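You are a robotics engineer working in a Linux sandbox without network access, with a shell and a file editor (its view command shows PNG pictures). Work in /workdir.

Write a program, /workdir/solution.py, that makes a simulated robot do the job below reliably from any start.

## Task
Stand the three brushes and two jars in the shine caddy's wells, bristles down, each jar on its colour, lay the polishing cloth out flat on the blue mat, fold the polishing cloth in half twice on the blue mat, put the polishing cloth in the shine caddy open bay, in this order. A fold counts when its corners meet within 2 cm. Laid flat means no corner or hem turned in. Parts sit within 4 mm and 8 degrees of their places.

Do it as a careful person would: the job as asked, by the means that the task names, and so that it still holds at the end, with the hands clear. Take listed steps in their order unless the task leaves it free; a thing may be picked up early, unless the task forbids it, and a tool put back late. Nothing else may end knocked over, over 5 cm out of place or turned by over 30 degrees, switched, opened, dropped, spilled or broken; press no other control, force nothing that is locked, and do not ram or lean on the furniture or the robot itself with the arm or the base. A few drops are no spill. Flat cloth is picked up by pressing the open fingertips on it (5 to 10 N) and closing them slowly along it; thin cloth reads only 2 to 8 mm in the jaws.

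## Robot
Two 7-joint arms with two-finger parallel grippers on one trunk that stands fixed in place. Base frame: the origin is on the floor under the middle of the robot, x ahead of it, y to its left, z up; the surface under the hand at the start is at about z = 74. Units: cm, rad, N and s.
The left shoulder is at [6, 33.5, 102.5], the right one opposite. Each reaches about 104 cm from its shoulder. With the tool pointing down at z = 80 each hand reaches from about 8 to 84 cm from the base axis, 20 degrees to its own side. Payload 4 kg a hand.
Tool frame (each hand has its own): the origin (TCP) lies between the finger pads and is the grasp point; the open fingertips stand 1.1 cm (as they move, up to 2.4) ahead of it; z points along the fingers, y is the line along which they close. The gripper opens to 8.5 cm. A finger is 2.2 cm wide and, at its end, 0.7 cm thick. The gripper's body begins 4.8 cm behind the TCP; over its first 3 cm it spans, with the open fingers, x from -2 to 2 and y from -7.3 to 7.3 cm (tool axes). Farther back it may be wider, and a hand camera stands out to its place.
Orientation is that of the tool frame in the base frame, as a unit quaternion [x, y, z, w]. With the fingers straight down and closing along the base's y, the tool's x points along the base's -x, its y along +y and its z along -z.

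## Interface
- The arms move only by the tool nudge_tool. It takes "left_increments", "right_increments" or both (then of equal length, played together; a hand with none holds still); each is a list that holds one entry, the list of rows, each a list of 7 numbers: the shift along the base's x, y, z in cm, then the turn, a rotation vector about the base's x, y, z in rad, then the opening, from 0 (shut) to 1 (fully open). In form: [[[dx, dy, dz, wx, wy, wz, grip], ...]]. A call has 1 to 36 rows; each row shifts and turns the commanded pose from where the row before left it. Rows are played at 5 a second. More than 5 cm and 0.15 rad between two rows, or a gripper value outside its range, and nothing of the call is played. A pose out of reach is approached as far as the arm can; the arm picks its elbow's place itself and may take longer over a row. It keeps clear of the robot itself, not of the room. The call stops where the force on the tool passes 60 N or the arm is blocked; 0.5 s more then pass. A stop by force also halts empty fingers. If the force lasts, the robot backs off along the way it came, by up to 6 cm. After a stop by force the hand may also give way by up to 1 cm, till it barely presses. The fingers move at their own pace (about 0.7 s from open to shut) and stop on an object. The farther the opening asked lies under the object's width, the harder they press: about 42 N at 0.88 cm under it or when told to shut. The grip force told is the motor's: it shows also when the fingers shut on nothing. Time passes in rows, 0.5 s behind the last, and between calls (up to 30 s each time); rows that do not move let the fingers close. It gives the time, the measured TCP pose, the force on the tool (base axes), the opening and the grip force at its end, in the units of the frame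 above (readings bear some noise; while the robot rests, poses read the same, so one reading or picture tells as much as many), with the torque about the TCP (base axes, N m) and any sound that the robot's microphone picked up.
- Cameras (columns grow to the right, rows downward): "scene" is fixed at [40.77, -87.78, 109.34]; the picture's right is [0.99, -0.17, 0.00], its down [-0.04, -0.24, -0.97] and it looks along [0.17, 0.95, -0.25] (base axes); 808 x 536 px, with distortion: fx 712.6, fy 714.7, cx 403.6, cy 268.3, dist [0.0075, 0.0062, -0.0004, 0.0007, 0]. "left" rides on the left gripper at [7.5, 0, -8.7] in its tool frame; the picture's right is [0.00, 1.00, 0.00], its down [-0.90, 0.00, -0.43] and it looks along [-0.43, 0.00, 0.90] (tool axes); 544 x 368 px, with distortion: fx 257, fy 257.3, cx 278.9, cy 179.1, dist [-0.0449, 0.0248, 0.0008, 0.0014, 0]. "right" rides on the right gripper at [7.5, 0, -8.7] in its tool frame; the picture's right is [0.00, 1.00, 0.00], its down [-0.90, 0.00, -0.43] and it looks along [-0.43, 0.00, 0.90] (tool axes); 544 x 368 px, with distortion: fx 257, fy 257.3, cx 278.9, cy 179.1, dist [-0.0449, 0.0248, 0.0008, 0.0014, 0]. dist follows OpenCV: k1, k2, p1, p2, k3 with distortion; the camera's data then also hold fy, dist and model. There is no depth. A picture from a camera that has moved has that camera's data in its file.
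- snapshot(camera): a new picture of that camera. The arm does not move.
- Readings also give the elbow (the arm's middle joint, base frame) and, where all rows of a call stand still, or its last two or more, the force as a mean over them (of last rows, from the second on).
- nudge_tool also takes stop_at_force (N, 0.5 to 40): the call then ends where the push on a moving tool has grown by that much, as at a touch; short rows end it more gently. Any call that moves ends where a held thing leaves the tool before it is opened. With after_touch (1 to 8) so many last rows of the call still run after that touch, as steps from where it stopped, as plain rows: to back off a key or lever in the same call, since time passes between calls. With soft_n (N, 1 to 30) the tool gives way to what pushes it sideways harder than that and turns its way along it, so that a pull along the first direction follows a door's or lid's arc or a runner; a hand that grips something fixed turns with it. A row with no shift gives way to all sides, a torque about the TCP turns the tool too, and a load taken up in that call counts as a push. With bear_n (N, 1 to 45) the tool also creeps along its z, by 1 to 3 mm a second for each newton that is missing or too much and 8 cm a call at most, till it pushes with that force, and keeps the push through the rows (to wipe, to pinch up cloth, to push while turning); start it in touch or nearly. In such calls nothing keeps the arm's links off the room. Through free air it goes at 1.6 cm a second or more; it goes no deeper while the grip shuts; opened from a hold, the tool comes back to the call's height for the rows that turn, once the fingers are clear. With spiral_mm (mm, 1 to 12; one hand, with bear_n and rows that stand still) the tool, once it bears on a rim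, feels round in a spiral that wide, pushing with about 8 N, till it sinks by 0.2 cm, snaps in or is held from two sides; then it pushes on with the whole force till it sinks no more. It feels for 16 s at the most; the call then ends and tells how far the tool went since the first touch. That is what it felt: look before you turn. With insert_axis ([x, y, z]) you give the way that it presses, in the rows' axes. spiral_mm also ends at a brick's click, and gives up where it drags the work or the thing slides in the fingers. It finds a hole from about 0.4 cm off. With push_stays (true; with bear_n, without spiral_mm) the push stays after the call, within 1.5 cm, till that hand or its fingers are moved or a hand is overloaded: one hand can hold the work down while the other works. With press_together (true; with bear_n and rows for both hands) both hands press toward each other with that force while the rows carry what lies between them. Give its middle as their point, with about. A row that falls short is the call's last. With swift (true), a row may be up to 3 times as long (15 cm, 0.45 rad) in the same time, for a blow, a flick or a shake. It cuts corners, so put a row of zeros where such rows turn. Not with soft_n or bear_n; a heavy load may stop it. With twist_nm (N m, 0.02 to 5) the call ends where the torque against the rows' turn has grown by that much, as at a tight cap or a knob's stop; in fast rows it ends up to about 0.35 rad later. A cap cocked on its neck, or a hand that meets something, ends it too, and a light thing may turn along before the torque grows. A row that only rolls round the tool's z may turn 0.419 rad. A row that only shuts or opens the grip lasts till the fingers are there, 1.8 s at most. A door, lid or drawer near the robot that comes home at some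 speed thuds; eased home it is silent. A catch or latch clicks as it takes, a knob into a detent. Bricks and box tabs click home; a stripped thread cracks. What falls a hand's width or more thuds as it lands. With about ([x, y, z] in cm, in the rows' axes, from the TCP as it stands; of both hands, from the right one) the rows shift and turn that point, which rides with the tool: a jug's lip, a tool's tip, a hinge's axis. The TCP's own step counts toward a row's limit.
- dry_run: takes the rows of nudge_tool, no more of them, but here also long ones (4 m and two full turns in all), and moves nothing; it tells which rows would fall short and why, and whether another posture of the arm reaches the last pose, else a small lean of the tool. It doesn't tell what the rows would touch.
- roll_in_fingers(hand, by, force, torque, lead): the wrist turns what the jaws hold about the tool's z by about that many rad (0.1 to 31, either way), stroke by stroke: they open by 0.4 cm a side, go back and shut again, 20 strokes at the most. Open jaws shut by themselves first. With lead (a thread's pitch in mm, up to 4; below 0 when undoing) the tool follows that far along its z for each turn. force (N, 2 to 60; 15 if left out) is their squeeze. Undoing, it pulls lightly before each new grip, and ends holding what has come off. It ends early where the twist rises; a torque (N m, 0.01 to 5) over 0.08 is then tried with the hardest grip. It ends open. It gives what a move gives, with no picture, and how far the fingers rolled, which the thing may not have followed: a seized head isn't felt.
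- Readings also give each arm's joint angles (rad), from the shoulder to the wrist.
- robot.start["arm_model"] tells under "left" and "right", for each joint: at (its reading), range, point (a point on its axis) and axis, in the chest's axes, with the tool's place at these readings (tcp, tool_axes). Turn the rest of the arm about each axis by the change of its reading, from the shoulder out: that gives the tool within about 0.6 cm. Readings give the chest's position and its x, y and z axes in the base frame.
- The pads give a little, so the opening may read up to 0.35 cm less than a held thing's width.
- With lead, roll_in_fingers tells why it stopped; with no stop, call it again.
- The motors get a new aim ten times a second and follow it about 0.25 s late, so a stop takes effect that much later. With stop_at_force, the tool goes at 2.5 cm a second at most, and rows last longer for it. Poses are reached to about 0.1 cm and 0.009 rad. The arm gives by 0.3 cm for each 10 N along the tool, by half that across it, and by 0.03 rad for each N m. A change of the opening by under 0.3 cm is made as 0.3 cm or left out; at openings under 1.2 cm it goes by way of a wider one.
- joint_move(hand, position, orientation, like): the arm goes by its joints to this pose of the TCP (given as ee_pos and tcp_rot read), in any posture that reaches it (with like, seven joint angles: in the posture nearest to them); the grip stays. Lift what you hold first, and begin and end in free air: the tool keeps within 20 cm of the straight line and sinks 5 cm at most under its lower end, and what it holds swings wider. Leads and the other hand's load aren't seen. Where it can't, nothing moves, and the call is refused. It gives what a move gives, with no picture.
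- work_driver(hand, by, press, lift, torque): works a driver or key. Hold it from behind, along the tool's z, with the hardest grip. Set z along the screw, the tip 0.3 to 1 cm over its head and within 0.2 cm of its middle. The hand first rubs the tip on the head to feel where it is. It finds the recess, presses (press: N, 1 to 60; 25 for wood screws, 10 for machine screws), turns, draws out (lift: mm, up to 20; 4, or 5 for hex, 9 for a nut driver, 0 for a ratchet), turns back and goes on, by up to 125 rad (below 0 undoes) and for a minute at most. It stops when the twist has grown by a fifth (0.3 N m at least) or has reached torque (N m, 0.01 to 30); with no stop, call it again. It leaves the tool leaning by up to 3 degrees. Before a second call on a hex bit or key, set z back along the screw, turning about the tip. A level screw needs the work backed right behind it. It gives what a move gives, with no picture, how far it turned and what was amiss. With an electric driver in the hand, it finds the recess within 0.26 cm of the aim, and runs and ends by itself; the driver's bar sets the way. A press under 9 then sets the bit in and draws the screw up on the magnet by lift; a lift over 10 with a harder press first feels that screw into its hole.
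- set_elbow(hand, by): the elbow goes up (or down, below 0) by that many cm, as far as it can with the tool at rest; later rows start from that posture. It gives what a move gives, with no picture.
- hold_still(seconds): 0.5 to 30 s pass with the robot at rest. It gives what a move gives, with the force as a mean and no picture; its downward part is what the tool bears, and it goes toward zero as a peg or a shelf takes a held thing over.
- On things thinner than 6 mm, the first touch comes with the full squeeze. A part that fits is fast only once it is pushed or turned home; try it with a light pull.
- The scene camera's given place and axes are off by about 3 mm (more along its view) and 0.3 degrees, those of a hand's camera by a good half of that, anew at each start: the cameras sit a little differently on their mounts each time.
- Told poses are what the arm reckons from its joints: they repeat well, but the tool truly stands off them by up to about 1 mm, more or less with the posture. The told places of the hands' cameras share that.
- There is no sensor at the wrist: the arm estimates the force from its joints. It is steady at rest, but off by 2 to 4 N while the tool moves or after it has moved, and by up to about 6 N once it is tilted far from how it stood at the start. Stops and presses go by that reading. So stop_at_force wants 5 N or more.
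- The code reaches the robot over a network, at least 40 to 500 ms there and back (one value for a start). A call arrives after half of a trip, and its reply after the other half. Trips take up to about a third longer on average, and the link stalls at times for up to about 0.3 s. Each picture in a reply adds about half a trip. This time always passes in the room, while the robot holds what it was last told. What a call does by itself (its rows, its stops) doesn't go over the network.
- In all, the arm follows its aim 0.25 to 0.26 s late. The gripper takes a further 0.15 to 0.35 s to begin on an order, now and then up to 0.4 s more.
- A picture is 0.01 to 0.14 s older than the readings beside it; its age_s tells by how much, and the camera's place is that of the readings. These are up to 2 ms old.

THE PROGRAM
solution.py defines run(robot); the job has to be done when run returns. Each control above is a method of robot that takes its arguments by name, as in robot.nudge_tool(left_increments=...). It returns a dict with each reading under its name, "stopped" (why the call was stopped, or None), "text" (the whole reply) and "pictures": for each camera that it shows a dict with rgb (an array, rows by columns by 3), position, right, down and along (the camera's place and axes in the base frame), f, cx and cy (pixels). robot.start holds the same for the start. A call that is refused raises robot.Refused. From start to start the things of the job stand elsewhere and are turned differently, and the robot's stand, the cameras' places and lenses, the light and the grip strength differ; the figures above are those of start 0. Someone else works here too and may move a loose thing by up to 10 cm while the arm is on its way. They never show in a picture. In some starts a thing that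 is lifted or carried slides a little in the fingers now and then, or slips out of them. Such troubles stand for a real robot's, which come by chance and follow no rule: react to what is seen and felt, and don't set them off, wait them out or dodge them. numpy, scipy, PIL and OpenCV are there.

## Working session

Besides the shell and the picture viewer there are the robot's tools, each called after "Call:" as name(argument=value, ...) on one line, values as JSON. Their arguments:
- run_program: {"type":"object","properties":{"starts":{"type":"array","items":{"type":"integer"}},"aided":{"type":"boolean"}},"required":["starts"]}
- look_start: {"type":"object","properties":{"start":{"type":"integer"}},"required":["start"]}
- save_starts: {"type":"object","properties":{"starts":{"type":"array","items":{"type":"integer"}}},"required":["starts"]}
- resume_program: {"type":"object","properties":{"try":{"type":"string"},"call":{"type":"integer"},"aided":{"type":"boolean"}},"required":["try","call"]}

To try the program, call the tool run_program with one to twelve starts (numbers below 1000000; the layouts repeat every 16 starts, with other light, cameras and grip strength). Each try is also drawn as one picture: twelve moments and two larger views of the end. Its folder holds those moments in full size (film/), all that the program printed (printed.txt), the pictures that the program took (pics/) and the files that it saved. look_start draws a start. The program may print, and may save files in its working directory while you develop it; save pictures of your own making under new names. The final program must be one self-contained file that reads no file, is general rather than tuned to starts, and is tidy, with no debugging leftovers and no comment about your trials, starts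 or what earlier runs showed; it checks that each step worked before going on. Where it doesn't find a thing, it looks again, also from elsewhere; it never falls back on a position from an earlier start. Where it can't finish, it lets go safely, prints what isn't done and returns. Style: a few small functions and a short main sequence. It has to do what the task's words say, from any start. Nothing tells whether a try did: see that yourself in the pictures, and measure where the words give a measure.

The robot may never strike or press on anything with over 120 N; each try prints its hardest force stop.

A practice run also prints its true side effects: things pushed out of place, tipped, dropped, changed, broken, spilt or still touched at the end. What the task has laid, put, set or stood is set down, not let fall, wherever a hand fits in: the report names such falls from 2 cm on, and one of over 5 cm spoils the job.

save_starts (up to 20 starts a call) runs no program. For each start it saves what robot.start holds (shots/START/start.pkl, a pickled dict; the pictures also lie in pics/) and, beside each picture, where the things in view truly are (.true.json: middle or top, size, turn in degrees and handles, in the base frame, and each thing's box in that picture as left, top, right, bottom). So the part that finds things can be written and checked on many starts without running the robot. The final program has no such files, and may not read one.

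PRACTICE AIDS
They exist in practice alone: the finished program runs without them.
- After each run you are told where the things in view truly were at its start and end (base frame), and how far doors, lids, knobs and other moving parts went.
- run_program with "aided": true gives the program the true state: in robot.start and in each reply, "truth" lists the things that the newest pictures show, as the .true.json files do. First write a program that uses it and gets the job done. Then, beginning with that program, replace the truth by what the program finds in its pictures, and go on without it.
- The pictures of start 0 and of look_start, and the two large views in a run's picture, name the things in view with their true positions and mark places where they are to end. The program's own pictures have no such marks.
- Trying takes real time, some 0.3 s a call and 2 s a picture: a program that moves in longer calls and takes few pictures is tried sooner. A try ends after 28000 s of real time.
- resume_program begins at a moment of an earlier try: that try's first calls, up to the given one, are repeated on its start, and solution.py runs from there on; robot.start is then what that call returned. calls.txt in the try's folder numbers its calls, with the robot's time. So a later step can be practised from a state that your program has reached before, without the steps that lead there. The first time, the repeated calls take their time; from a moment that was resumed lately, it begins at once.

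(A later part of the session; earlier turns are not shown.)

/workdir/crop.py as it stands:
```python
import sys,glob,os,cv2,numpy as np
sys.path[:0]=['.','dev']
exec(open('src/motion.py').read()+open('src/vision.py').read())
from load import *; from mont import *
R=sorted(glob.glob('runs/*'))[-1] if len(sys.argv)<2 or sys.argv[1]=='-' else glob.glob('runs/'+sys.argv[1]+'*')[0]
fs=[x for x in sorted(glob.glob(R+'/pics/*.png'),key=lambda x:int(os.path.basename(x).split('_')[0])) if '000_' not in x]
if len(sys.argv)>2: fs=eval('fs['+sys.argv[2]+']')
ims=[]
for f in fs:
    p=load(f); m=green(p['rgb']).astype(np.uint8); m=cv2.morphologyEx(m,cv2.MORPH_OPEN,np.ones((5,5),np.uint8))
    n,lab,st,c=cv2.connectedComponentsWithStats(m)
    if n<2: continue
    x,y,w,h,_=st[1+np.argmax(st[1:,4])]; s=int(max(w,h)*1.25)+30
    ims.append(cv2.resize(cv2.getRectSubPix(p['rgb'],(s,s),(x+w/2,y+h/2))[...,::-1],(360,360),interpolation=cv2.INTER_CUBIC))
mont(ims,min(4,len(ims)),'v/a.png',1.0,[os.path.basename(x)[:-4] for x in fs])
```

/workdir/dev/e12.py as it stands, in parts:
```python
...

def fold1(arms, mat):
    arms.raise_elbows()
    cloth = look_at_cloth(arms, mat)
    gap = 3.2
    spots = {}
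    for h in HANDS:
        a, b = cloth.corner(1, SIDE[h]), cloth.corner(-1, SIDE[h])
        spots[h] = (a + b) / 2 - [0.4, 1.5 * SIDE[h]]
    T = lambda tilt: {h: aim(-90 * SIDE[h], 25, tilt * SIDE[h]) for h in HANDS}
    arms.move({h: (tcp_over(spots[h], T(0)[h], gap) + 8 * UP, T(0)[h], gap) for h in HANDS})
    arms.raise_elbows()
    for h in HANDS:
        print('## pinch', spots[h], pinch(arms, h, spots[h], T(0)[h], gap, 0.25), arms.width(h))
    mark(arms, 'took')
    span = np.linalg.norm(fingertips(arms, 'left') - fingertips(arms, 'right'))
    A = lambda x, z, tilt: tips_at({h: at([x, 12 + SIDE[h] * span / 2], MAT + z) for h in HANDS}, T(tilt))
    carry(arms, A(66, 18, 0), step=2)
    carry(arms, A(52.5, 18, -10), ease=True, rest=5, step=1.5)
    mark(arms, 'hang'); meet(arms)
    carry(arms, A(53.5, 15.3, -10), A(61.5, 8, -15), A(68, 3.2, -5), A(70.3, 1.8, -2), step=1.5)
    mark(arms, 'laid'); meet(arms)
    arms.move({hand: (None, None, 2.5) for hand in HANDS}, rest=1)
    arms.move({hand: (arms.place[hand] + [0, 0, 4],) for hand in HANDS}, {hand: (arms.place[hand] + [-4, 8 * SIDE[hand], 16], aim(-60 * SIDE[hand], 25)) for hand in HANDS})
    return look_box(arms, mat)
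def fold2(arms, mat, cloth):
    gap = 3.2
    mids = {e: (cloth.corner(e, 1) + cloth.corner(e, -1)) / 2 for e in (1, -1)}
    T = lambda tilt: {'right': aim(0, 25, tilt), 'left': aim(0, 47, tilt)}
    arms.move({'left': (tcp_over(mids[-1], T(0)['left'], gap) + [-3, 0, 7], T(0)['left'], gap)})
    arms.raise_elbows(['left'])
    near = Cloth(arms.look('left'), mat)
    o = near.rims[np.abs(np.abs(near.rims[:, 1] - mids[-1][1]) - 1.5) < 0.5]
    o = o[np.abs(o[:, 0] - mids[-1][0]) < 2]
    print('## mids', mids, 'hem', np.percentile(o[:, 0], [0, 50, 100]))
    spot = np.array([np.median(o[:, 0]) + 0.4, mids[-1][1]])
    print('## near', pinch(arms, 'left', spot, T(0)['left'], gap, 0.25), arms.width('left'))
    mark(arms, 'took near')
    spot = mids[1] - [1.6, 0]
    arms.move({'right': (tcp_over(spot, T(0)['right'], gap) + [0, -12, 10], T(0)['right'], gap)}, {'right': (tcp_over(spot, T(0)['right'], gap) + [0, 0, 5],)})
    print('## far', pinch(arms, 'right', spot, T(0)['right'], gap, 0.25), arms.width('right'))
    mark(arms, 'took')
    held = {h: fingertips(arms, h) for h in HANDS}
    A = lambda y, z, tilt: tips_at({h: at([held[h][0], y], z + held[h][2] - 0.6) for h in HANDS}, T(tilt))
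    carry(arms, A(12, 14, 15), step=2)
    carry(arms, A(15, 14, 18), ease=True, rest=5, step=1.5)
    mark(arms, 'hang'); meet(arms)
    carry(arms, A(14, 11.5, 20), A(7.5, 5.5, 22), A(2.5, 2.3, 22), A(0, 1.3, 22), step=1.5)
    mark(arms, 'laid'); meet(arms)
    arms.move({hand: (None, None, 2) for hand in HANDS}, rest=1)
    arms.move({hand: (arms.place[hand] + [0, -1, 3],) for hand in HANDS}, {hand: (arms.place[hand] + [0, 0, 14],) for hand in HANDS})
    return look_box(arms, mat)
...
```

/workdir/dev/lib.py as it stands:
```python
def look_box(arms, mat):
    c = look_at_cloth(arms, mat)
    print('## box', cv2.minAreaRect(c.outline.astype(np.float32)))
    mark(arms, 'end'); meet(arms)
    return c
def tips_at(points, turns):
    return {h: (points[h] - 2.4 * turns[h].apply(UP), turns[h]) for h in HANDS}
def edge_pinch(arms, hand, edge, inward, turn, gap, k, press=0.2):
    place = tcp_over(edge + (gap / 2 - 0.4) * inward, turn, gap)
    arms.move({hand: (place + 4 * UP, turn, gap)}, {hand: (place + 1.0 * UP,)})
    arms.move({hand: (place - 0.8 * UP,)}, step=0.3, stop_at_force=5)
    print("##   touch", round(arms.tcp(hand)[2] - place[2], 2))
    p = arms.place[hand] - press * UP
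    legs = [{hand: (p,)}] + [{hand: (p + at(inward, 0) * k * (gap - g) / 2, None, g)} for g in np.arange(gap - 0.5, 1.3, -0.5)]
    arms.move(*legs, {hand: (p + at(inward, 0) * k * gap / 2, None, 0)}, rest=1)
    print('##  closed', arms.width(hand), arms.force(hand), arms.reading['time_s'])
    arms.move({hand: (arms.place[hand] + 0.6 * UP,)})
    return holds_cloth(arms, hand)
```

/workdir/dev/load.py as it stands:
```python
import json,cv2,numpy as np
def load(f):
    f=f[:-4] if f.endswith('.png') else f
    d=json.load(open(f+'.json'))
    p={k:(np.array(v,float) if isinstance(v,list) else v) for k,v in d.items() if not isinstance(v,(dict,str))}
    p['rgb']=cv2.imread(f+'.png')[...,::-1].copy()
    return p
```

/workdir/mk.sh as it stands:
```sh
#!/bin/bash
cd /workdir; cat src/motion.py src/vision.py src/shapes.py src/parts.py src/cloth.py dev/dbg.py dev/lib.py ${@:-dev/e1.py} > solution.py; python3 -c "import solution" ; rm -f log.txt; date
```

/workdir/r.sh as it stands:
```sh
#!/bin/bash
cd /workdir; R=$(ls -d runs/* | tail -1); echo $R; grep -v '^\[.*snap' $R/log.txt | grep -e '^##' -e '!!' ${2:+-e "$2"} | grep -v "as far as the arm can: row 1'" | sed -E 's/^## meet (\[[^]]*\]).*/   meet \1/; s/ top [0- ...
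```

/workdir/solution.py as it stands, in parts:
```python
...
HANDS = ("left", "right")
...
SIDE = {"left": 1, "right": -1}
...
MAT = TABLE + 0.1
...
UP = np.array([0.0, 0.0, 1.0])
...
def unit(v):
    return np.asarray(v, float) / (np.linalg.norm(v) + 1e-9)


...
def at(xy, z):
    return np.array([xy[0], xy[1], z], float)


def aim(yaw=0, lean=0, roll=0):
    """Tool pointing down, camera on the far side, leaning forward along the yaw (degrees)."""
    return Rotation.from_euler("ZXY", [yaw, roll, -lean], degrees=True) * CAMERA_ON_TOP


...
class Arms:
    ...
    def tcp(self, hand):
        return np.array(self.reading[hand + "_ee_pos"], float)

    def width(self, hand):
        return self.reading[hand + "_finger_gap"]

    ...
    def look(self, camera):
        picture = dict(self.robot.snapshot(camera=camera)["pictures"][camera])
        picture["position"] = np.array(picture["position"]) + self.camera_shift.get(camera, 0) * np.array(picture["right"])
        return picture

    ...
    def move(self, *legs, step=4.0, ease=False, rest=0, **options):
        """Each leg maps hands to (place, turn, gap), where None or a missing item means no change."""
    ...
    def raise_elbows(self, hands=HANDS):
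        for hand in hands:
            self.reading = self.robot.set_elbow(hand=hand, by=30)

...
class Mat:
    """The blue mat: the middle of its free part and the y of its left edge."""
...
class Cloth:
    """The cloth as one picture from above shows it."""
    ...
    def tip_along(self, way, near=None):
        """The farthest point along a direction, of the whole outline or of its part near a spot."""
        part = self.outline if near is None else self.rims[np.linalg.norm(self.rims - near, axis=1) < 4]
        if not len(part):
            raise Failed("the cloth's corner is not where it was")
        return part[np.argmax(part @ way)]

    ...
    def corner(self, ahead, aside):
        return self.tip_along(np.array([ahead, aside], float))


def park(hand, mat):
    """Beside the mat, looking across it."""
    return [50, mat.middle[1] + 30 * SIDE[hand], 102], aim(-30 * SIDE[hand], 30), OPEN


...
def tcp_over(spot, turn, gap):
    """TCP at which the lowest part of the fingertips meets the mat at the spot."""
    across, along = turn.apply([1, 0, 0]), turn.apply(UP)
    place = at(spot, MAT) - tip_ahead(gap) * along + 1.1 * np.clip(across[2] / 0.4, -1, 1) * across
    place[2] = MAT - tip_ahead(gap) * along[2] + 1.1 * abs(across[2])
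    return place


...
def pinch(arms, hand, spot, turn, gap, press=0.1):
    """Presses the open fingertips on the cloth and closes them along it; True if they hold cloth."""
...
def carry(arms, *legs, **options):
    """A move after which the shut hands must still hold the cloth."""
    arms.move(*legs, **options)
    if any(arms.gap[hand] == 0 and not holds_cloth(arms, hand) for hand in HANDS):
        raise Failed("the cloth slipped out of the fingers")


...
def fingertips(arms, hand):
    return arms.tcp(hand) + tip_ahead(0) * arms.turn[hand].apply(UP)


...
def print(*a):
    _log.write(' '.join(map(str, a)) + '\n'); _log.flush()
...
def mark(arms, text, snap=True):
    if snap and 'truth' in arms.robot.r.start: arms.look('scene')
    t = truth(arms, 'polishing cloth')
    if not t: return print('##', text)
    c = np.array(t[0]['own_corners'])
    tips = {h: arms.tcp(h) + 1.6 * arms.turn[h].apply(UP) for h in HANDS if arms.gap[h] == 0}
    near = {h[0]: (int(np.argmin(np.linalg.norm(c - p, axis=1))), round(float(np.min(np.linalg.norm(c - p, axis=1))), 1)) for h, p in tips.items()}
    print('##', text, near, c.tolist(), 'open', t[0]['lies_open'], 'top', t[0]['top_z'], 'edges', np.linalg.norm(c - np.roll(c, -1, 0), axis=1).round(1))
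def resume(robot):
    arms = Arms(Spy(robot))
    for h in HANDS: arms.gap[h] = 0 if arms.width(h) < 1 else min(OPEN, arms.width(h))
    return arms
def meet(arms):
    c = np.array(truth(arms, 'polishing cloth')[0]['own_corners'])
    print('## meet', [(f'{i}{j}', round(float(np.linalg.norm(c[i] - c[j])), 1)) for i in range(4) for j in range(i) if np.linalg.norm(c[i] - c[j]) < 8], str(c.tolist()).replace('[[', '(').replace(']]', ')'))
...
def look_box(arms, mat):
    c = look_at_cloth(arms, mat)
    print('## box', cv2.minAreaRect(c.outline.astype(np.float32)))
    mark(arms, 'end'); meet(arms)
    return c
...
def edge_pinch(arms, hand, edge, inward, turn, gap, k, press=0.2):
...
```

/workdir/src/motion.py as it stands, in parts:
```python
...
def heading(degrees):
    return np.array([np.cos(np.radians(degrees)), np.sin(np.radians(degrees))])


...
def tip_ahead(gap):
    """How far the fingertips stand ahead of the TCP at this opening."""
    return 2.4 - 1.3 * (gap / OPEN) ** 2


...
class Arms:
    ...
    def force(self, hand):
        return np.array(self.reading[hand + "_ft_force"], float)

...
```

View /workdir/v/a.png

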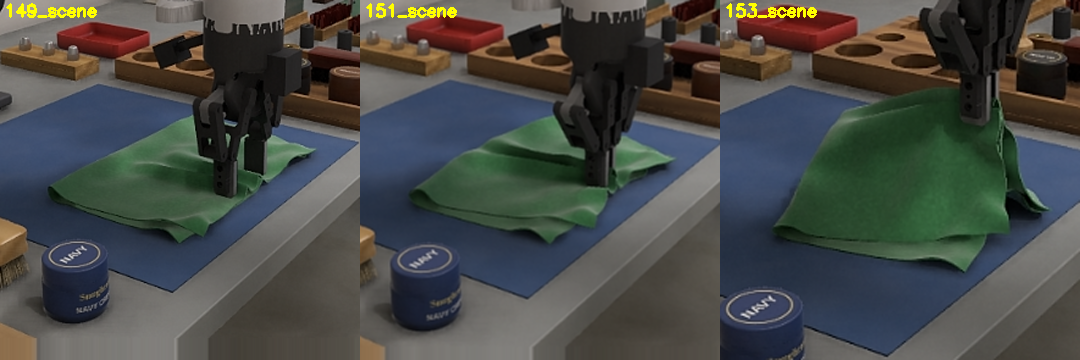

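```bash
cd /workdir && cat > dev/e16.py <<'E'
def grab(arms, hand, mat, tip, inward, turn, inset, gap, press=0.1):
    arms.move({hand: (None, None, gap)}, {hand: (tcp_over(tip + inset * inward, turn, gap) + 3 * UP - 6 * turn.apply(UP), turn)})
    tip = Cloth(arms.look(hand), mat).tip_along(-inward, tip)
    print('## pinch', tip, pinch(arms, hand, tip + inset * inward, turn, gap, press), arms.width(hand))
    return fingertips(arms, hand)
def fold2(arms, mat):
    arms.raise_elbows()
    cloth = look_box(arms, mat)
    arms.move({'left': park('left', mat)})
    tip = cloth.corner(-1, -1)
    print('## edge', tip, edge_pinch(arms, 'right', tip + [1.7, -0.1], np.array([0, 1.0]), aim(0, 0), 3.8, 1.0, 0.1), arms.width('right'))
    near = fingertips(arms, 'right')
    mark(arms, 'took near')
    turn = aim(0, 10, -25)
    arms.move({'right': (near + 0.3 * UP - 2.4 * turn.apply(UP), turn)})
    print('## wrist', arms.tcp('right') - 30 * turn.apply(UP))
    arms.move({'left': (at(cloth.corner(1, -1) + [-4, 12], MAT + 14), aim(-55, 35))})
    far = grab(arms, 'left', mat, cloth.corner(1, -1), unit([-1, 1]), aim(-55, 35), 1.6, 3.2)
    mark(arms, 'took')
    spots = {'left': far, 'right': near}
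    def A(y, h, l):
        turns = {'left': aim(-55, 35), 'right': aim(0, 10, l)}
        return {k: (at([spots[k][0], y + spots[k][1] - far[1]], MAT + h) - 2.4 * turns[k].apply(UP), turns[k]) for k in HANDS}
    yh = 6
    carry(arms, A(far[1] + 1, 5, -25), step=2)
    mark(arms, 'up')
    carry(arms, A(7, 15, -25), A(8, 27, -25), step=3)
    carry(arms, A(yh - 3, 27, -25), ease=True, rest=6, step=2)
    mark(arms, 'hang'); meet(arms)
    carry(arms, A(yh - 2.5, 24.5, -25), A(yh + 9, 13, -30), A(yh + 20, 6, -40), step=1.5)
    mark(arms, 'dragged'); meet(arms)
    carry(arms, A(yh + 16, 9, -30), A(yh + 10, 8, -25), A(yh + 4, 4, -25), A(yh + 1.2, 1.1, -25), step=1.5)
    mark(arms, 'laid'); meet(arms)
    arms.move({hand: (None, None, 3) for hand in HANDS}, rest=1)
    arms.move({hand: (arms.place[hand] + 5 * UP,) for hand in HANDS}, {hand: (arms.place[hand] + [-3, 8 * SIDE[hand], 16],) for hand in HANDS})
    return look_box(arms, mat)
def run(robot):
    arms = resume(robot)
    mat = Mat([70.8, 13], 31)
    fold2(arms, mat)
E
./mk.sh dev/e16.py; python3 -c "
from solution import *
import sys
sys.stdout.write(str(aim(0,10,-25).apply(UP)))"
```

```text
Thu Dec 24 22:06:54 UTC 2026
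[ 0.17 -0.42 -0.89]
```

```bash
cd /workdir && sed -i 's/aim(0, 10, -25)/aim(0, 10, 25)/; s/aim(0, 10, l)/aim(0, 10, -l)/' dev/e16.py && ./mk.sh dev/e16.py
```

```text
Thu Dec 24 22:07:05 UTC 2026
```

Call:
resume_program(try="024_start4", call=109, aided=true)

```text
start 4: the program ran to its end; ended at 279 s after 36 calls; force stops 0; side effects: none; picture: runs/040_start4/film.png
truly, at the start (base frame, cm): black cream jar middle [65.2, -13.6, 76.9], turned 0.0 degrees; brown cream jar middle [57.4, -13.6, 76.9], turned 0.0 degrees; dauber brush middle [71.8, -13.3, 78.7], turned -90.0 degrees; dauber brush middle [71.8, -21.3, 78.7], turned -90.0 degrees; shine brush middle [61.2, -21.3, 76.8], turned 0.0 degrees; polishing cloth middle [77.2, 4.6, 76.1], its own corners [[70.2, 12.6, 77.3], [68.8, 5.5, 74.2], [83.0, 1.4, 74.2], [86.7, 10.8, 76.1]], 25% lying open; blue mat top [70.8, 13.0, 74.1], turned -90.0 degrees; shine caddy open bay top [64.3, -17.3, 74.8], turned 0.0 degrees; thumb nut middle [55.8, -31.2, 74.7], turned -90.0 degrees; spacer middle [55.8, -36.8, 75.7], turned -90.0 degrees; thumb nut middle [62.0, -31.2, 74.7], turned -90.0 degrees; spacer middle [62.0, -36.8, 75.7], turned -90.0 degrees; thumb nut middle [68.2, -31.2, 74.7], turned -90.0 degrees; spacer middle [68.2, -36.8, 75.7], turned -90.0 degrees; sole brush middle [56.3, -46.5, 76.0], turned -88.0 degrees; sole brush middle [62.5, -46.5, 76.0], turned -91.0 degrees
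truly, at the end (base frame, cm): black cream jar middle [65.2, -13.6, 76.9], turned 0.0 degrees; brown cream jar middle [57.5, -13.7, 76.9], turned 0.0 degrees; dauber brush middle [71.8, -13.3, 78.7], turned -90.0 degrees; dauber brush middle [71.8, -21.3, 78.7], turned -90.0 degrees; shine brush middle [61.2, -21.3, 76.8], turned 0.0 degrees; polishing cloth middle [65.7, 13.9, 74.9], its own corners [[55.3, 9.2, 74.4], [68.8, 16.9, 75.2], [65.2, 5.4, 75.2], [56.3, 8.2, 75.2]], 29% lying open; blue mat top [70.8, 13.0, 74.1], turned -90.0 degrees; shine caddy open bay top [64.3, -17.3, 74.8], turned 0.0 degrees; thumb nut middle [55.8, -31.2, 74.7], turned -90.0 degrees; thumb nut middle [62.0, -31.2, 74.7], turned -90.0 degrees; spacer middle [55.8, -36.8, 75.7], turned -90.0 degrees; spacer middle [62.0, -36.8, 75.7], turned -90.0 degrees; thumb nut middle [68.2, -31.2, 74.7], turned -90.0 degrees; shine caddy middle [71.0, -17.3, 75.4], turned 0.0 degrees; spacer middle [68.2, -36.8, 75.7], turned -90.0 degrees; navy cream jar middle [57.3, 36.3, 76.1], turned -90.0 degrees
truly, parts that move: brown carton back bottom flap turns from 90 (shut) to 0 (open) degrees: 0 at the start, 0 to 0 on the way, 0 at the end; brown carton right wall turns from 90 (shut) to 0 (open) degrees: 2 at the start, 2 to 2 on the way, 2 at the end; brown carton back wall turns from 90 (shut) to 0 (open) degrees: 178 at the start, 178 to 178 on the way, 178 at the end; brown carton back top flap turns from 90 (shut) to 0 (open) degrees: 0 at the start, 0 to 0 on the way, 0 at the end
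```

```bash
cd /workdir && ./r.sh 40 && python3 crop.py - 2:
```

```text
runs/040_start4
## box ((63.5950813293457, 11.754190444946289), (26.23297691345215, 16.718523025512695), 89.70158386230469)
## end {} [[55.3, -0.6, 74.9], [55.8, 0.0, 74.8], [55.9, 24.8, 74.2], [55.4, 24.5, 74.4]] open 0.51 edges [ 0.8 24.8  0.6 25.1]
   meet [(10, 0.8), (32, 0.6)]
##   touch 0.41
##  closed 0.31 [-0.7 -2.7  4. ] 230.0
## edge [55.5 -0.9] True 0.29
## took near {r: (1, 1.7)} [[55.2, 2.4, 74.9], [56.6, 1.0, 75.0], [55.9, 24.8, 74.2], [55.4, 24.5, 74.4]] open 0.5 edges [ 2.  23.8  0.6 22.1]
## wrist [ 51.53 -10.98 104.  ]
## pinch [70.7 -1.2] True 0.31
## took {l: (1, 13.2), r: (1, 1.6)} [[55.3, 2.5, 74.8], [56.6, 0.8, 75.0], [56.6, 24.8, 74.2], [56.3, 24.4, 74.6]] open 0.47 edges [ 2.1 24.   0.6 21.9]
## up {l: (1, 12.8), r: (0, 2.1)} [[55.2, 3.5, 78.8], [57.8, 0.7, 75.0], [56.6, 24.8, 74.2], [56.3, 24.4, 74.6]] open 0.46 edges [ 5.4 24.1  0.6 21.3]
## hang {l: (1, 11.9), r: (0, 2.1)} [[55.2, 6.3, 100.8], [70.6, 2.9, 89.9], [63.7, 7.9, 74.2], [56.2, 7.0, 78.4]] open 0.1 edges [19.2 17.9  8.6 22.4]
   meet []
## dragged {l: (1, 9.7), r: (0, 2.1)} [[55.2, 29.3, 79.9], [68.5, 18.4, 75.3], [64.8, 6.6, 75.5], [56.6, 8.6, 75.7]] open 0.45 edges [17.8 12.4  8.4 21.2]
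   meet []
## laid {l: (2, 5.0), r: (3, 1.6)} [[55.2, 10.5, 75.0], [68.9, 16.8, 75.3], [65.2, 5.5, 75.2], [56.5, 8.6, 75.7]] open 0.28 edges [15.1 11.9  9.2  2.4]
   meet [(30, 2.4)]
## box ((65.65145874023438, 12.815513610839844), (14.505035400390625, 20.849712371826172), 87.65312957763672)
## end {} [[55.3, 9.2, 74.4], [68.8, 16.9, 75.2], [65.2, 5.4, 75.2], [56.3, 8.2, 75.2]] open 0.29 edges [15.6 12.1  9.3  1.6]
   meet [(30, 1.6)]
```

View /workdir/v/a.png

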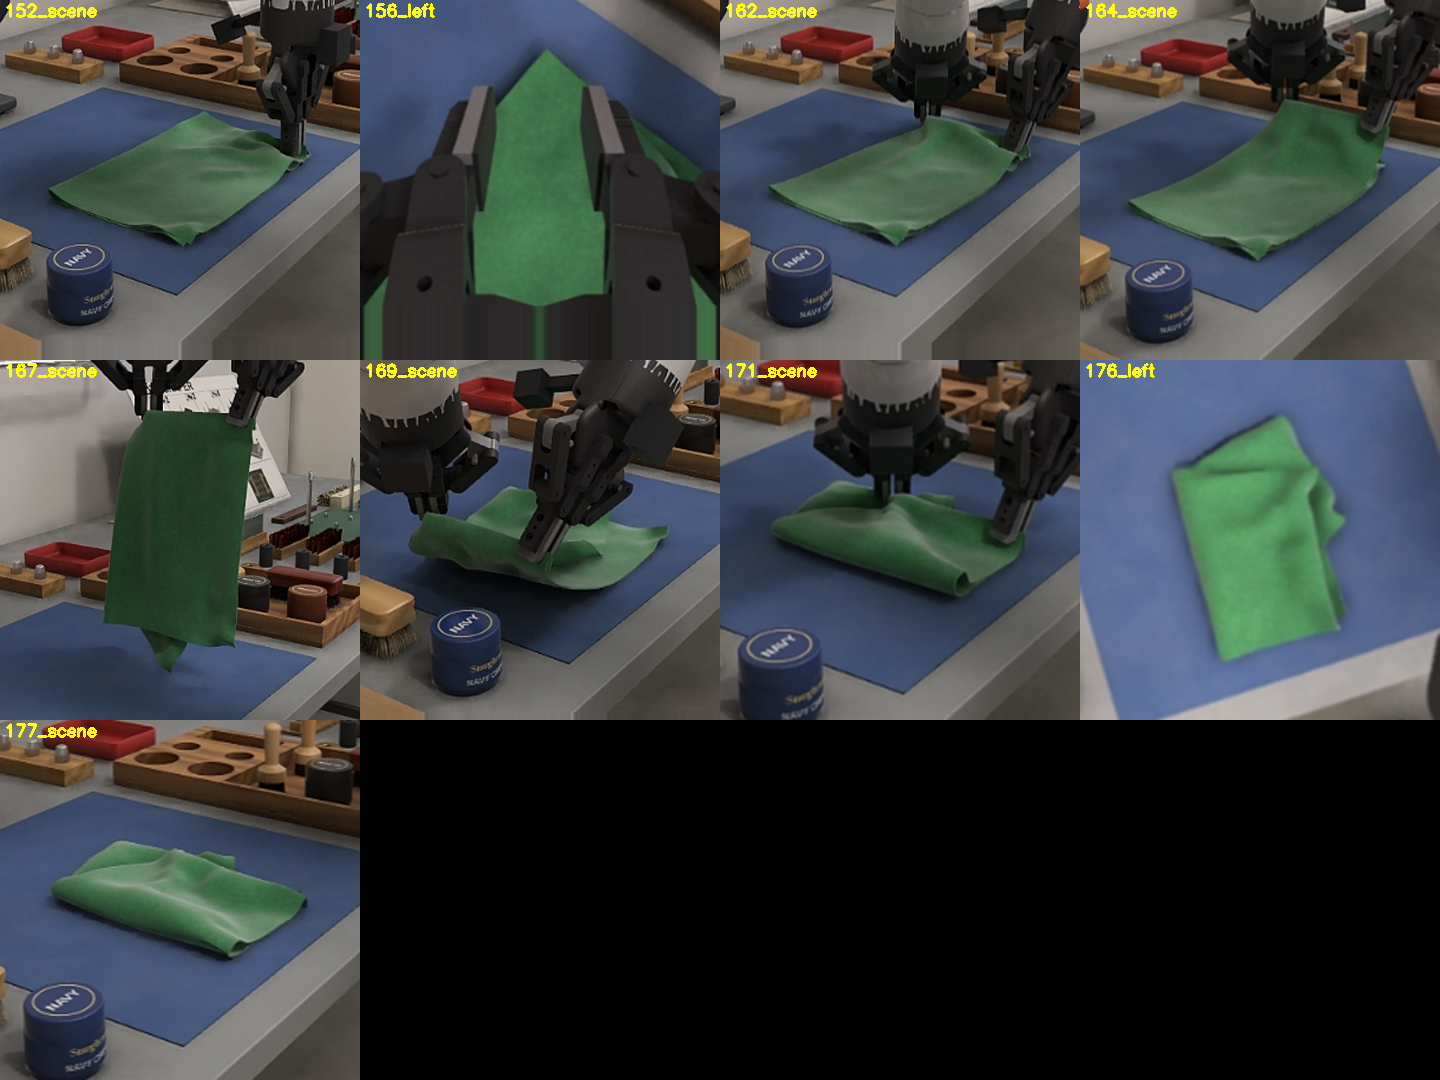

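```bash
cd /workdir && python3 - <<'E'
s=open('dev/e12.py').read()
s=s[s.index('def fold1'):]
s=s.replace("- [0.4, 1.5 * SIDE[h]]","- [1.0, 1.5 * SIDE[h]]").replace("np.median(o[:, 0]) + 0.4","np.median(o[:, 0]) + 0.3")
open('dev/e19.py','w').write(s)
E
./mk.sh dev/e19.py
```

```text
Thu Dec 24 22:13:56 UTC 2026
```

Call:
resume_program(try="011_start4", call=83, aided=true)

```text
start 4: the program ran to its end; ended at 265 s after 53 calls; force stops 1, the hardest at 60 N; side effects: none; picture: runs/041_start4/film.png
truly, at the start (base frame, cm): black cream jar middle [65.2, -13.6, 76.9], turned 0.0 degrees; brown cream jar middle [57.4, -13.6, 76.9], turned 0.0 degrees; dauber brush middle [71.8, -13.3, 78.7], turned -90.0 degrees; dauber brush middle [71.8, -21.3, 78.7], turned -90.0 degrees; shine brush middle [61.2, -21.3, 76.8], turned 0.0 degrees; polishing cloth middle [77.2, 4.6, 76.1], its own corners [[70.2, 12.6, 77.3], [68.8, 5.5, 74.2], [83.0, 1.4, 74.2], [86.7, 10.8, 76.1]], 25% lying open; blue mat top [70.8, 13.0, 74.1], turned -90.0 degrees; shine caddy open bay top [64.3, -17.3, 74.8], turned 0.0 degrees; thumb nut middle [55.8, -31.2, 74.7], turned -90.0 degrees; spacer middle [55.8, -36.8, 75.7], turned -90.0 degrees; thumb nut middle [62.0, -31.2, 74.7], turned -90.0 degrees; spacer middle [62.0, -36.8, 75.7], turned -90.0 degrees; thumb nut middle [68.2, -31.2, 74.7], turned -90.0 degrees; spacer middle [68.2, -36.8, 75.7], turned -90.0 degrees; sole brush middle [56.3, -46.5, 76.0], turned -88.0 degrees; sole brush middle [62.5, -46.5, 76.0], turned -91.0 degrees
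truly, at the end (base frame, cm): black cream jar middle [65.2, -13.6, 76.9], turned 0.0 degrees; brown cream jar middle [57.5, -13.7, 76.9], turned 0.0 degrees; dauber brush middle [71.8, -13.3, 78.7], turned -90.0 degrees; dauber brush middle [71.8, -21.3, 78.7], turned -90.0 degrees; shine brush middle [61.2, -21.3, 76.8], turned 0.0 degrees; polishing cloth middle [63.3, 5.2, 74.8], its own corners [[57.5, 11.9, 74.2], [55.6, 10.9, 74.2], [55.4, 12.0, 74.9], [56.3, 10.4, 75.4]], 25% lying open; blue mat top [70.8, 13.0, 74.1], turned -90.0 degrees; shine caddy open bay top [64.3, -17.3, 74.8], turned 0.0 degrees; thumb nut middle [55.8, -31.2, 74.7], turned -90.0 degrees; thumb nut middle [62.0, -31.2, 74.7], turned -90.0 degrees; shine caddy middle [71.0, -17.3, 75.4], turned 0.0 degrees; spacer middle [55.8, -36.8, 75.7], turned -90.0 degrees; thumb nut middle [68.2, -31.2, 74.7], turned -90.0 degrees; spacer middle [62.0, -36.8, 75.7], turned -90.0 degrees; spacer middle [68.2, -36.8, 75.7], turned -90.0 degrees; thumb nut middle [74.4, -31.2, 74.7], turned -90.0 degrees
truly, parts that move: brown carton right wall turns from 90 (shut) to 0 (open) degrees: 2 at the start, 2 to 2 on the way, 2 at the end; brown carton right top flap turns from 90 (shut) to 0 (open) degrees: -0 at the start, -0 to -0 on the way, -0 at the end; brown carton back bottom flap turns from 90 (shut) to 0 (open) degrees: 0 at the start, 0 to 0 on the way, 0 at the end; brown carton back wall turns from 90 (shut) to 0 (open) degrees: 178 at the start, 178 to 178 on the way, 178 at the end
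```

```bash
cd /workdir && ./r.sh 40 && python3 crop.py - 1:
```

```text
runs/041_start4
## pinch [69.15 23.25] True 0.23
## pinch [68.4   1.85] True 0.21
## took {l: (3, 14.2), r: (0, 13.8)} [[54.8, 0.4, 74.7], [84.0, 0.9, 74.2], [83.5, 25.7, 75.2], [55.4, 25.8, 74.2]] open 0.89 edges [29.2 24.8 28.1 25.4]
## hang {l: (3, 15.1), r: (0, 14.8)} [[52.3, -1.3, 78.4], [52.3, 0.9, 76.2], [53.8, 25.4, 77.1], [51.0, 23.6, 77.9]] open 0.11 edges [ 3.1 24.6  3.4 24.9]
   meet [(10, 3.1), (32, 3.4)]
## laid {l: (3, 14.4), r: (0, 14.0)} [[56.9, -1.3, 74.7], [54.6, 0.5, 74.7], [55.8, 25.7, 74.2], [56.1, 23.9, 74.5]] open 0.5 edges [ 2.9 25.2  1.8 25.2]
   meet [(10, 2.9), (32, 1.8)]
## box ((63.29999542236328, 12.099998474121094), (17.39999771118164, 27.199996948242188), 0.0)
## end {} [[56.9, -1.3, 74.7], [54.6, 0.5, 74.8], [55.8, 25.7, 74.2], [56.1, 23.9, 74.5]] open 0.52 edges [ 2.9 25.2  1.8 25.2]
   meet [(10, 2.9), (32, 1.8)]
## mids {1: array([71.65, 12.  ]), -1: array([55.3 , 12.95])} hem [54.7 54.8 54.9]
## near True 0.23
## took near {l: (3, 9.9)} [[55.8, 0.0, 74.8], [53.7, 2.1, 74.8], [54.8, 24.5, 74.2], [55.3, 22.8, 74.6]] open 0.5 edges [ 3.  22.4  1.8 22.8]
## far True 0.36
## took {l: (3, 10.2), r: (0, 17.8)} [[57.4, 0.4, 74.8], [54.7, 2.1, 74.8], [56.0, 24.6, 74.2], [56.6, 23.0, 74.6]] open 0.46 edges [ 3.2 22.5  1.8 22.6]
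## hang {l: (3, 10.9), r: (3, 18.2)} [[57.6, 13.7, 75.4], [55.4, 13.6, 77.1], [55.1, 16.5, 76.6], [55.9, 16.8, 78.7]] open 0.1 edges [2.8 3.  2.3 4.8]
   meet [(10, 2.8), (20, 3.9), (21, 3.0), (30, 4.8), (31, 3.6), (32, 2.3)]
## laid {l: (3, 10.7), r: (3, 18.0)} [[57.5, 11.9, 74.2], [55.6, 10.9, 74.2], [55.4, 12.0, 74.9], [56.3, 10.4, 75.4]] open 0.24 edges [2.1 1.3 1.9 2.3]
   meet [(10, 2.1), (20, 2.2), (21, 1.3), (30, 2.3), (31, 1.5), (32, 1.9)]
   !! [stops so far: 1, the hardest at 60 N, stopped in row 7 (left hand): the force on the tool passed its limit at 60 N (the readings are from after the stop); the]
   !! [stops so far: 1, the hardest at 60 N]
## box ((63.38750457763672, 4.882457733154297), (13.531757354736328, 17.07904624938965), 87.59402465820312)
## end {} [[57.5, 11.9, 74.2], [55.6, 10.9, 74.2], [55.4, 12.0, 74.9], [56.3, 10.4, 75.4]] open 0.25 edges [2.1 1.3 1.9 2.3]
   meet [(10, 2.1), (20, 2.2), (21, 1.3), (30, 2.3), (31, 1.5), (32, 1.9)]
```

View /workdir/v/a.png

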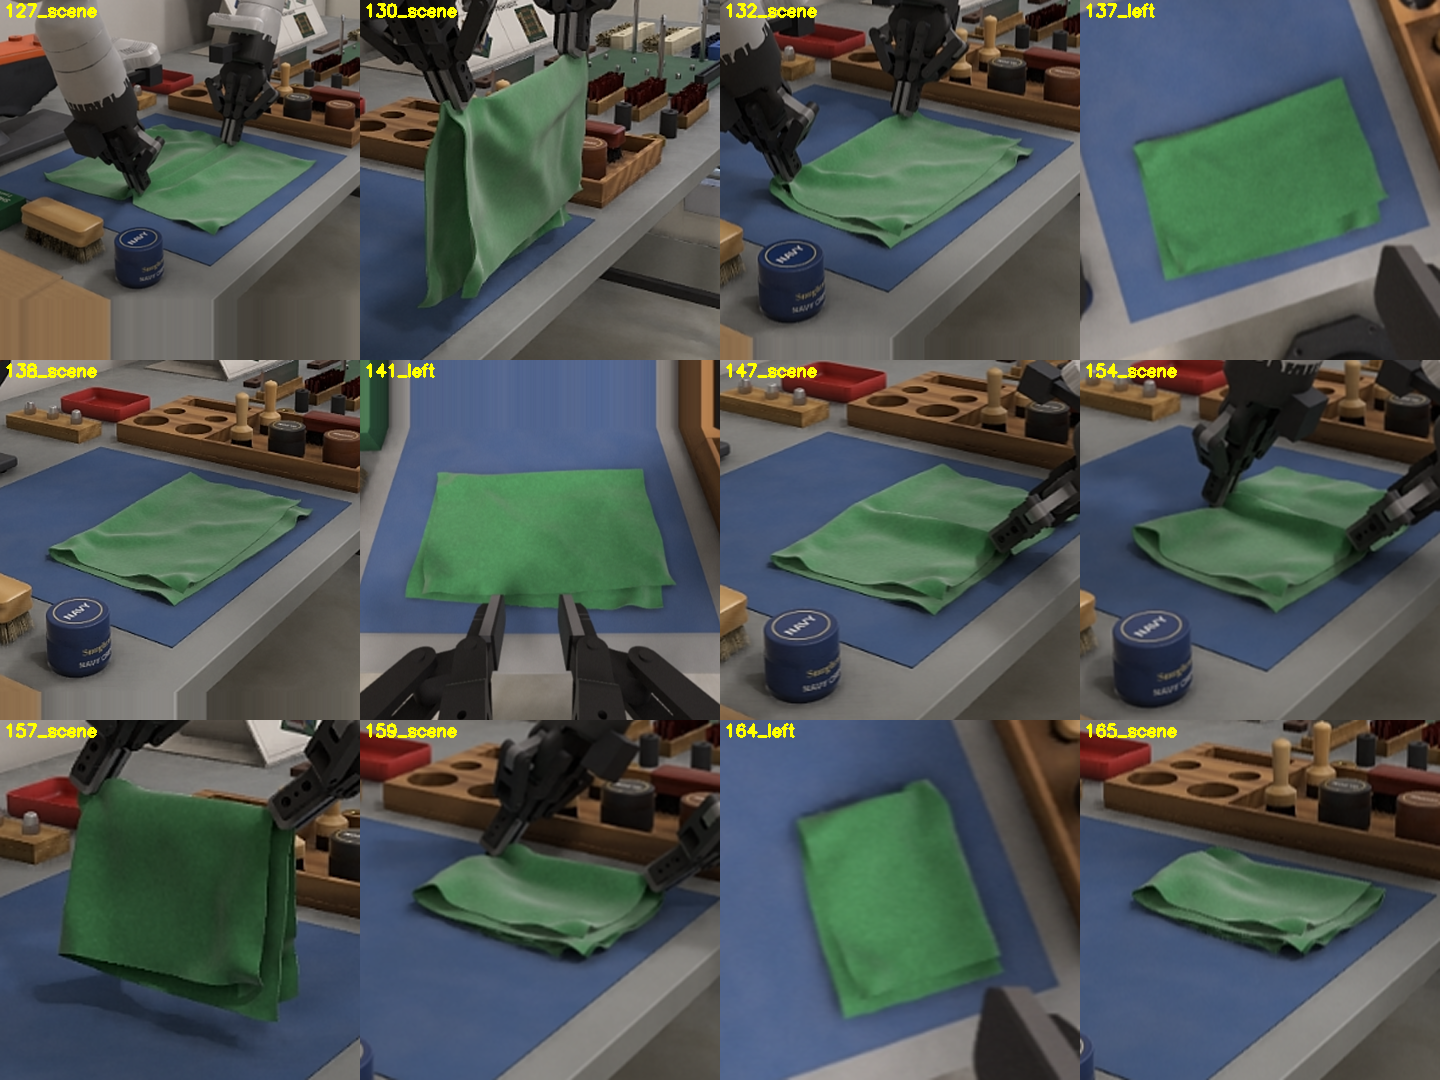

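```bash
cd /workdir && tail -3 runs/041_start4/calls.txt | cut -c1-200; cat > dev/e20.py <<'E'
def crease_pinch(arms, hand, edge, yaw, gap, roll, k=1.0):
    inward = heading(yaw + 90)
    turn = aim(yaw, 0, -roll)
    place = tcp_over(edge + (gap / 2 - 0.5) * inward, turn, gap)
    arms.move({hand: (place + 6 * UP, turn, gap)}, {hand: (place + 1.6 * UP,)})
    arms.move({hand: (place - 0.8 * UP,)}, step=0.3, stop_at_force=5)
    print("##   touch", round(arms.tcp(hand)[2] - place[2], 2))
    p = arms.place[hand]
    P = lambda g: p + at(inward, 0) * k * (gap - g) / 2 + (tip_ahead(g) - tip_ahead(gap)) * UP
    arms.move(*[{hand: (P(g), None, g)} for g in np.arange(gap - 0.5, 1.3, -0.5)], {hand: (P(0.7), None, 0)}, rest=1)
    print('##  closed', arms.width(hand), arms.force(hand))
    arms.move({hand: (arms.place[hand] + 0.6 * UP,)})
def run(robot):
    arms = resume(robot)
    mat = Mat([70.8, 13], 31)
    arms.raise_elbows()
    cloth = look_box(arms, mat)
    arms.move({'left': park('left', mat)})
    o = cloth.outline; xm = (o[:, 0].min() + o[:, 0].max()) / 2
    edge = np.array([xm, o[np.abs(o[:, 0] - xm) < 1.5][:, 1].min()])
    h = 'right'
    crease_pinch(arms, h, edge, 0, 4.0, -6)
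    mark(arms, 'took'); meet(arms)
    x = fingertips(arms, h)[0]
    def A(y, z, r=0):
        turn = aim(0, 0, r)
        return {h: (at([x, y], MAT + z) - 2.4 * turn.apply(UP), turn)}
    carry(arms, A(5, 6), A(7, 15), step=2)
    carry(arms, A(9, 13), ease=True, rest=4, step=2)
    mark(arms, 'hang'); meet(arms)
    carry(arms, A(8.5, 10, 10), A(3.5, 5, 25), A(0, 1.5, 35), step=1.5)
    mark(arms, 'laid'); meet(arms)
    arms.move({h: (None, None, 2.2)}, rest=1)
    arms.move({h: (arms.place[h] + [0, -2, 4],)}, {h: (arms.place[h] + [-3, -8, 16],)})
    look_box(arms, mat)
E
./mk.sh dev/e20.py
```

```text
134 264.2 s nudge_tool
135 264.5 s snapshot
136 264.9 s snapshot
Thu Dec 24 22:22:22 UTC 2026
```

Call:
resume_program(try="041_start4", call=134, aided=true)

```text
start 4: the program ran to its end; ended at 302 s after 23 calls; force stops 1, the hardest at 60 N; side effects: none; picture: runs/042_start4/film.png
truly, at the start (base frame, cm): black cream jar middle [65.2, -13.6, 76.9], turned 0.0 degrees; brown cream jar middle [57.4, -13.6, 76.9], turned 0.0 degrees; dauber brush middle [71.8, -13.3, 78.7], turned -90.0 degrees; dauber brush middle [71.8, -21.3, 78.7], turned -90.0 degrees; shine brush middle [61.2, -21.3, 76.8], turned 0.0 degrees; polishing cloth middle [77.2, 4.6, 76.1], its own corners [[70.2, 12.6, 77.3], [68.8, 5.5, 74.2], [83.0, 1.4, 74.2], [86.7, 10.8, 76.1]], 25% lying open; blue mat top [70.8, 13.0, 74.1], turned -90.0 degrees; shine caddy open bay top [64.3, -17.3, 74.8], turned 0.0 degrees; thumb nut middle [55.8, -31.2, 74.7], turned -90.0 degrees; spacer middle [55.8, -36.8, 75.7], turned -90.0 degrees; thumb nut middle [62.0, -31.2, 74.7], turned -90.0 degrees; spacer middle [62.0, -36.8, 75.7], turned -90.0 degrees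; thumb nut middle [68.2, -31.2, 74.7], turned -90.0 degrees; spacer middle [68.2, -36.8, 75.7], turned -90.0 degrees; sole brush middle [56.3, -46.5, 76.0], turned -88.0 degrees; sole brush middle [62.5, -46.5, 76.0], turned -91.0 degrees
truly, at the end (base frame, cm): black cream jar middle [65.2, -13.6, 76.9], turned 0.0 degrees; brown cream jar middle [57.5, -13.7, 76.9], turned 0.0 degrees; dauber brush middle [71.8, -13.3, 78.7], turned -90.0 degrees; dauber brush middle [71.8, -21.3, 78.7], turned -90.0 degrees; shine brush middle [61.2, -21.3, 76.8], turned 0.0 degrees; polishing cloth middle [63.8, 4.9, 75.9], its own corners [[59.4, 2.3, 74.2], [56.9, 8.5, 74.2], [56.3, 10.7, 74.2], [58.8, 9.3, 75.7]], 20% lying open; blue mat top [70.8, 13.0, 74.1], turned -90.0 degrees; shine caddy open bay top [64.3, -17.3, 74.8], turned 0.0 degrees; thumb nut middle [55.8, -31.2, 74.7], turned -90.0 degrees; thumb nut middle [62.0, -31.2, 74.7], turned -90.0 degrees; spacer middle [55.8, -36.8, 75.7], turned -90.0 degrees; spacer middle [62.0, -36.8, 75.7], turned -90.0 degrees; thumb nut middle [68.2, -31.2, 74.7], turned -90.0 degrees; shine caddy middle [71.0, -17.3, 75.4], turned 0.0 degrees; spacer middle [68.2, -36.8, 75.7], turned -90.0 degrees; thumb nut middle [74.4, -31.2, 74.7], turned -90.0 degrees
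truly, parts that move: brown carton right wall turns from 90 (shut) to 0 (open) degrees: 2 at the start, 2 to 2 on the way, 2 at the end; brown carton right top flap turns from 90 (shut) to 0 (open) degrees: -0 at the start, -0 to -0 on the way, -0 at the end; brown carton right bottom flap turns from 90 (shut) to 0 (open) degrees: -0 at the start, -0 to -0 on the way, -0 at the end; brown carton back bottom flap turns from 90 (shut) to 0 (open) degrees: 0 at the start, 0 to 0 on the way, 0 at the end; brown carton back wall turns from 90 (shut) to 0 (open) degrees: 178 at the start, 178 to 178 on the way, 178 at the end
```

```bash
cd /workdir && ./r.sh 40 && python3 crop.py - 1:
```

```text
runs/042_start4
   !! [stops so far: 1, the hardest at 60 N]
   !! [stops so far: 1, the hardest at 60 N]
## box ((63.40813446044922, 4.893775939941406), (13.556107521057129, 17.030349731445312), 87.59402465820312)
## end {} [[57.5, 11.9, 74.2], [55.6, 10.9, 74.2], [55.4, 12.0, 74.9], [56.3, 10.4, 75.4]] open 0.25 edges [2.1 1.3 1.9 2.3]
   meet [(10, 2.1), (20, 2.2), (21, 1.3), (30, 2.3), (31, 1.5), (32, 1.9)]
   !! [stops so far: 1, the hardest at 60 N]
   !! [stops so far: 1, the hardest at 60 N]
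   !! [stops so far: 1, the hardest at 60 N]
##   touch 0.42
   !! [stops so far: 1, the hardest at 60 N]
##  closed 0.88 [-1.5 -0.9 -1.1]
   !! [stops so far: 1, the hardest at 60 N]
## took {r: (3, 11.3)} [[57.4, 12.0, 74.2], [55.6, 10.9, 74.2], [55.3, 12.2, 74.7], [56.2, 10.2, 75.4]] open 0.23 edges [2.1 1.4 2.3 2.5]
   meet [(10, 2.1), (20, 2.2), (21, 1.4), (30, 2.5), (31, 1.5), (32, 2.3)]
   !! [stops so far: 1, the hardest at 60 N]
   !! [stops so far: 1, the hardest at 60 N]
## hang {r: (3, 11.3)} [[59.1, 2.5, 75.1], [56.6, 8.3, 74.2], [55.6, 10.4, 74.2], [58.2, 9.4, 77.9]] open 0.13 edges [6.4 2.3 4.6 7.5]
   meet [(10, 6.4), (21, 2.3), (30, 7.5), (31, 4.2), (32, 4.6)]
   !! [stops so far: 1, the hardest at 60 N]
## laid {r: (0, 5.2)} [[59.4, 2.3, 74.2], [56.9, 8.5, 74.2], [56.3, 10.6, 74.2], [58.9, 9.3, 75.8]] open 0.2 edges [6.7 2.2 3.3 7.2]
   meet [(10, 6.7), (21, 2.2), (30, 7.2), (31, 2.7), (32, 3.3)]
   !! [stops so far: 1, the hardest at 60 N]
   !! [stops so far: 1, the hardest at 60 N]
   !! [stops so far: 1, the hardest at 60 N]
   !! [stops so far: 1, the hardest at 60 N]
## box ((64.21664428710938, 4.768078327178955), (15.453713417053223, 14.421656608581543), 0.9710071086883545)
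## end {} [[59.4, 2.3, 74.2], [56.9, 8.5, 74.2], [56.3, 10.7, 74.2], [58.8, 9.3, 75.7]] open 0.2 edges [6.7 2.3 3.2 7.2]
   meet [(10, 6.7), (21, 2.3), (30, 7.2), (31, 2.5), (32, 3.2)]
```

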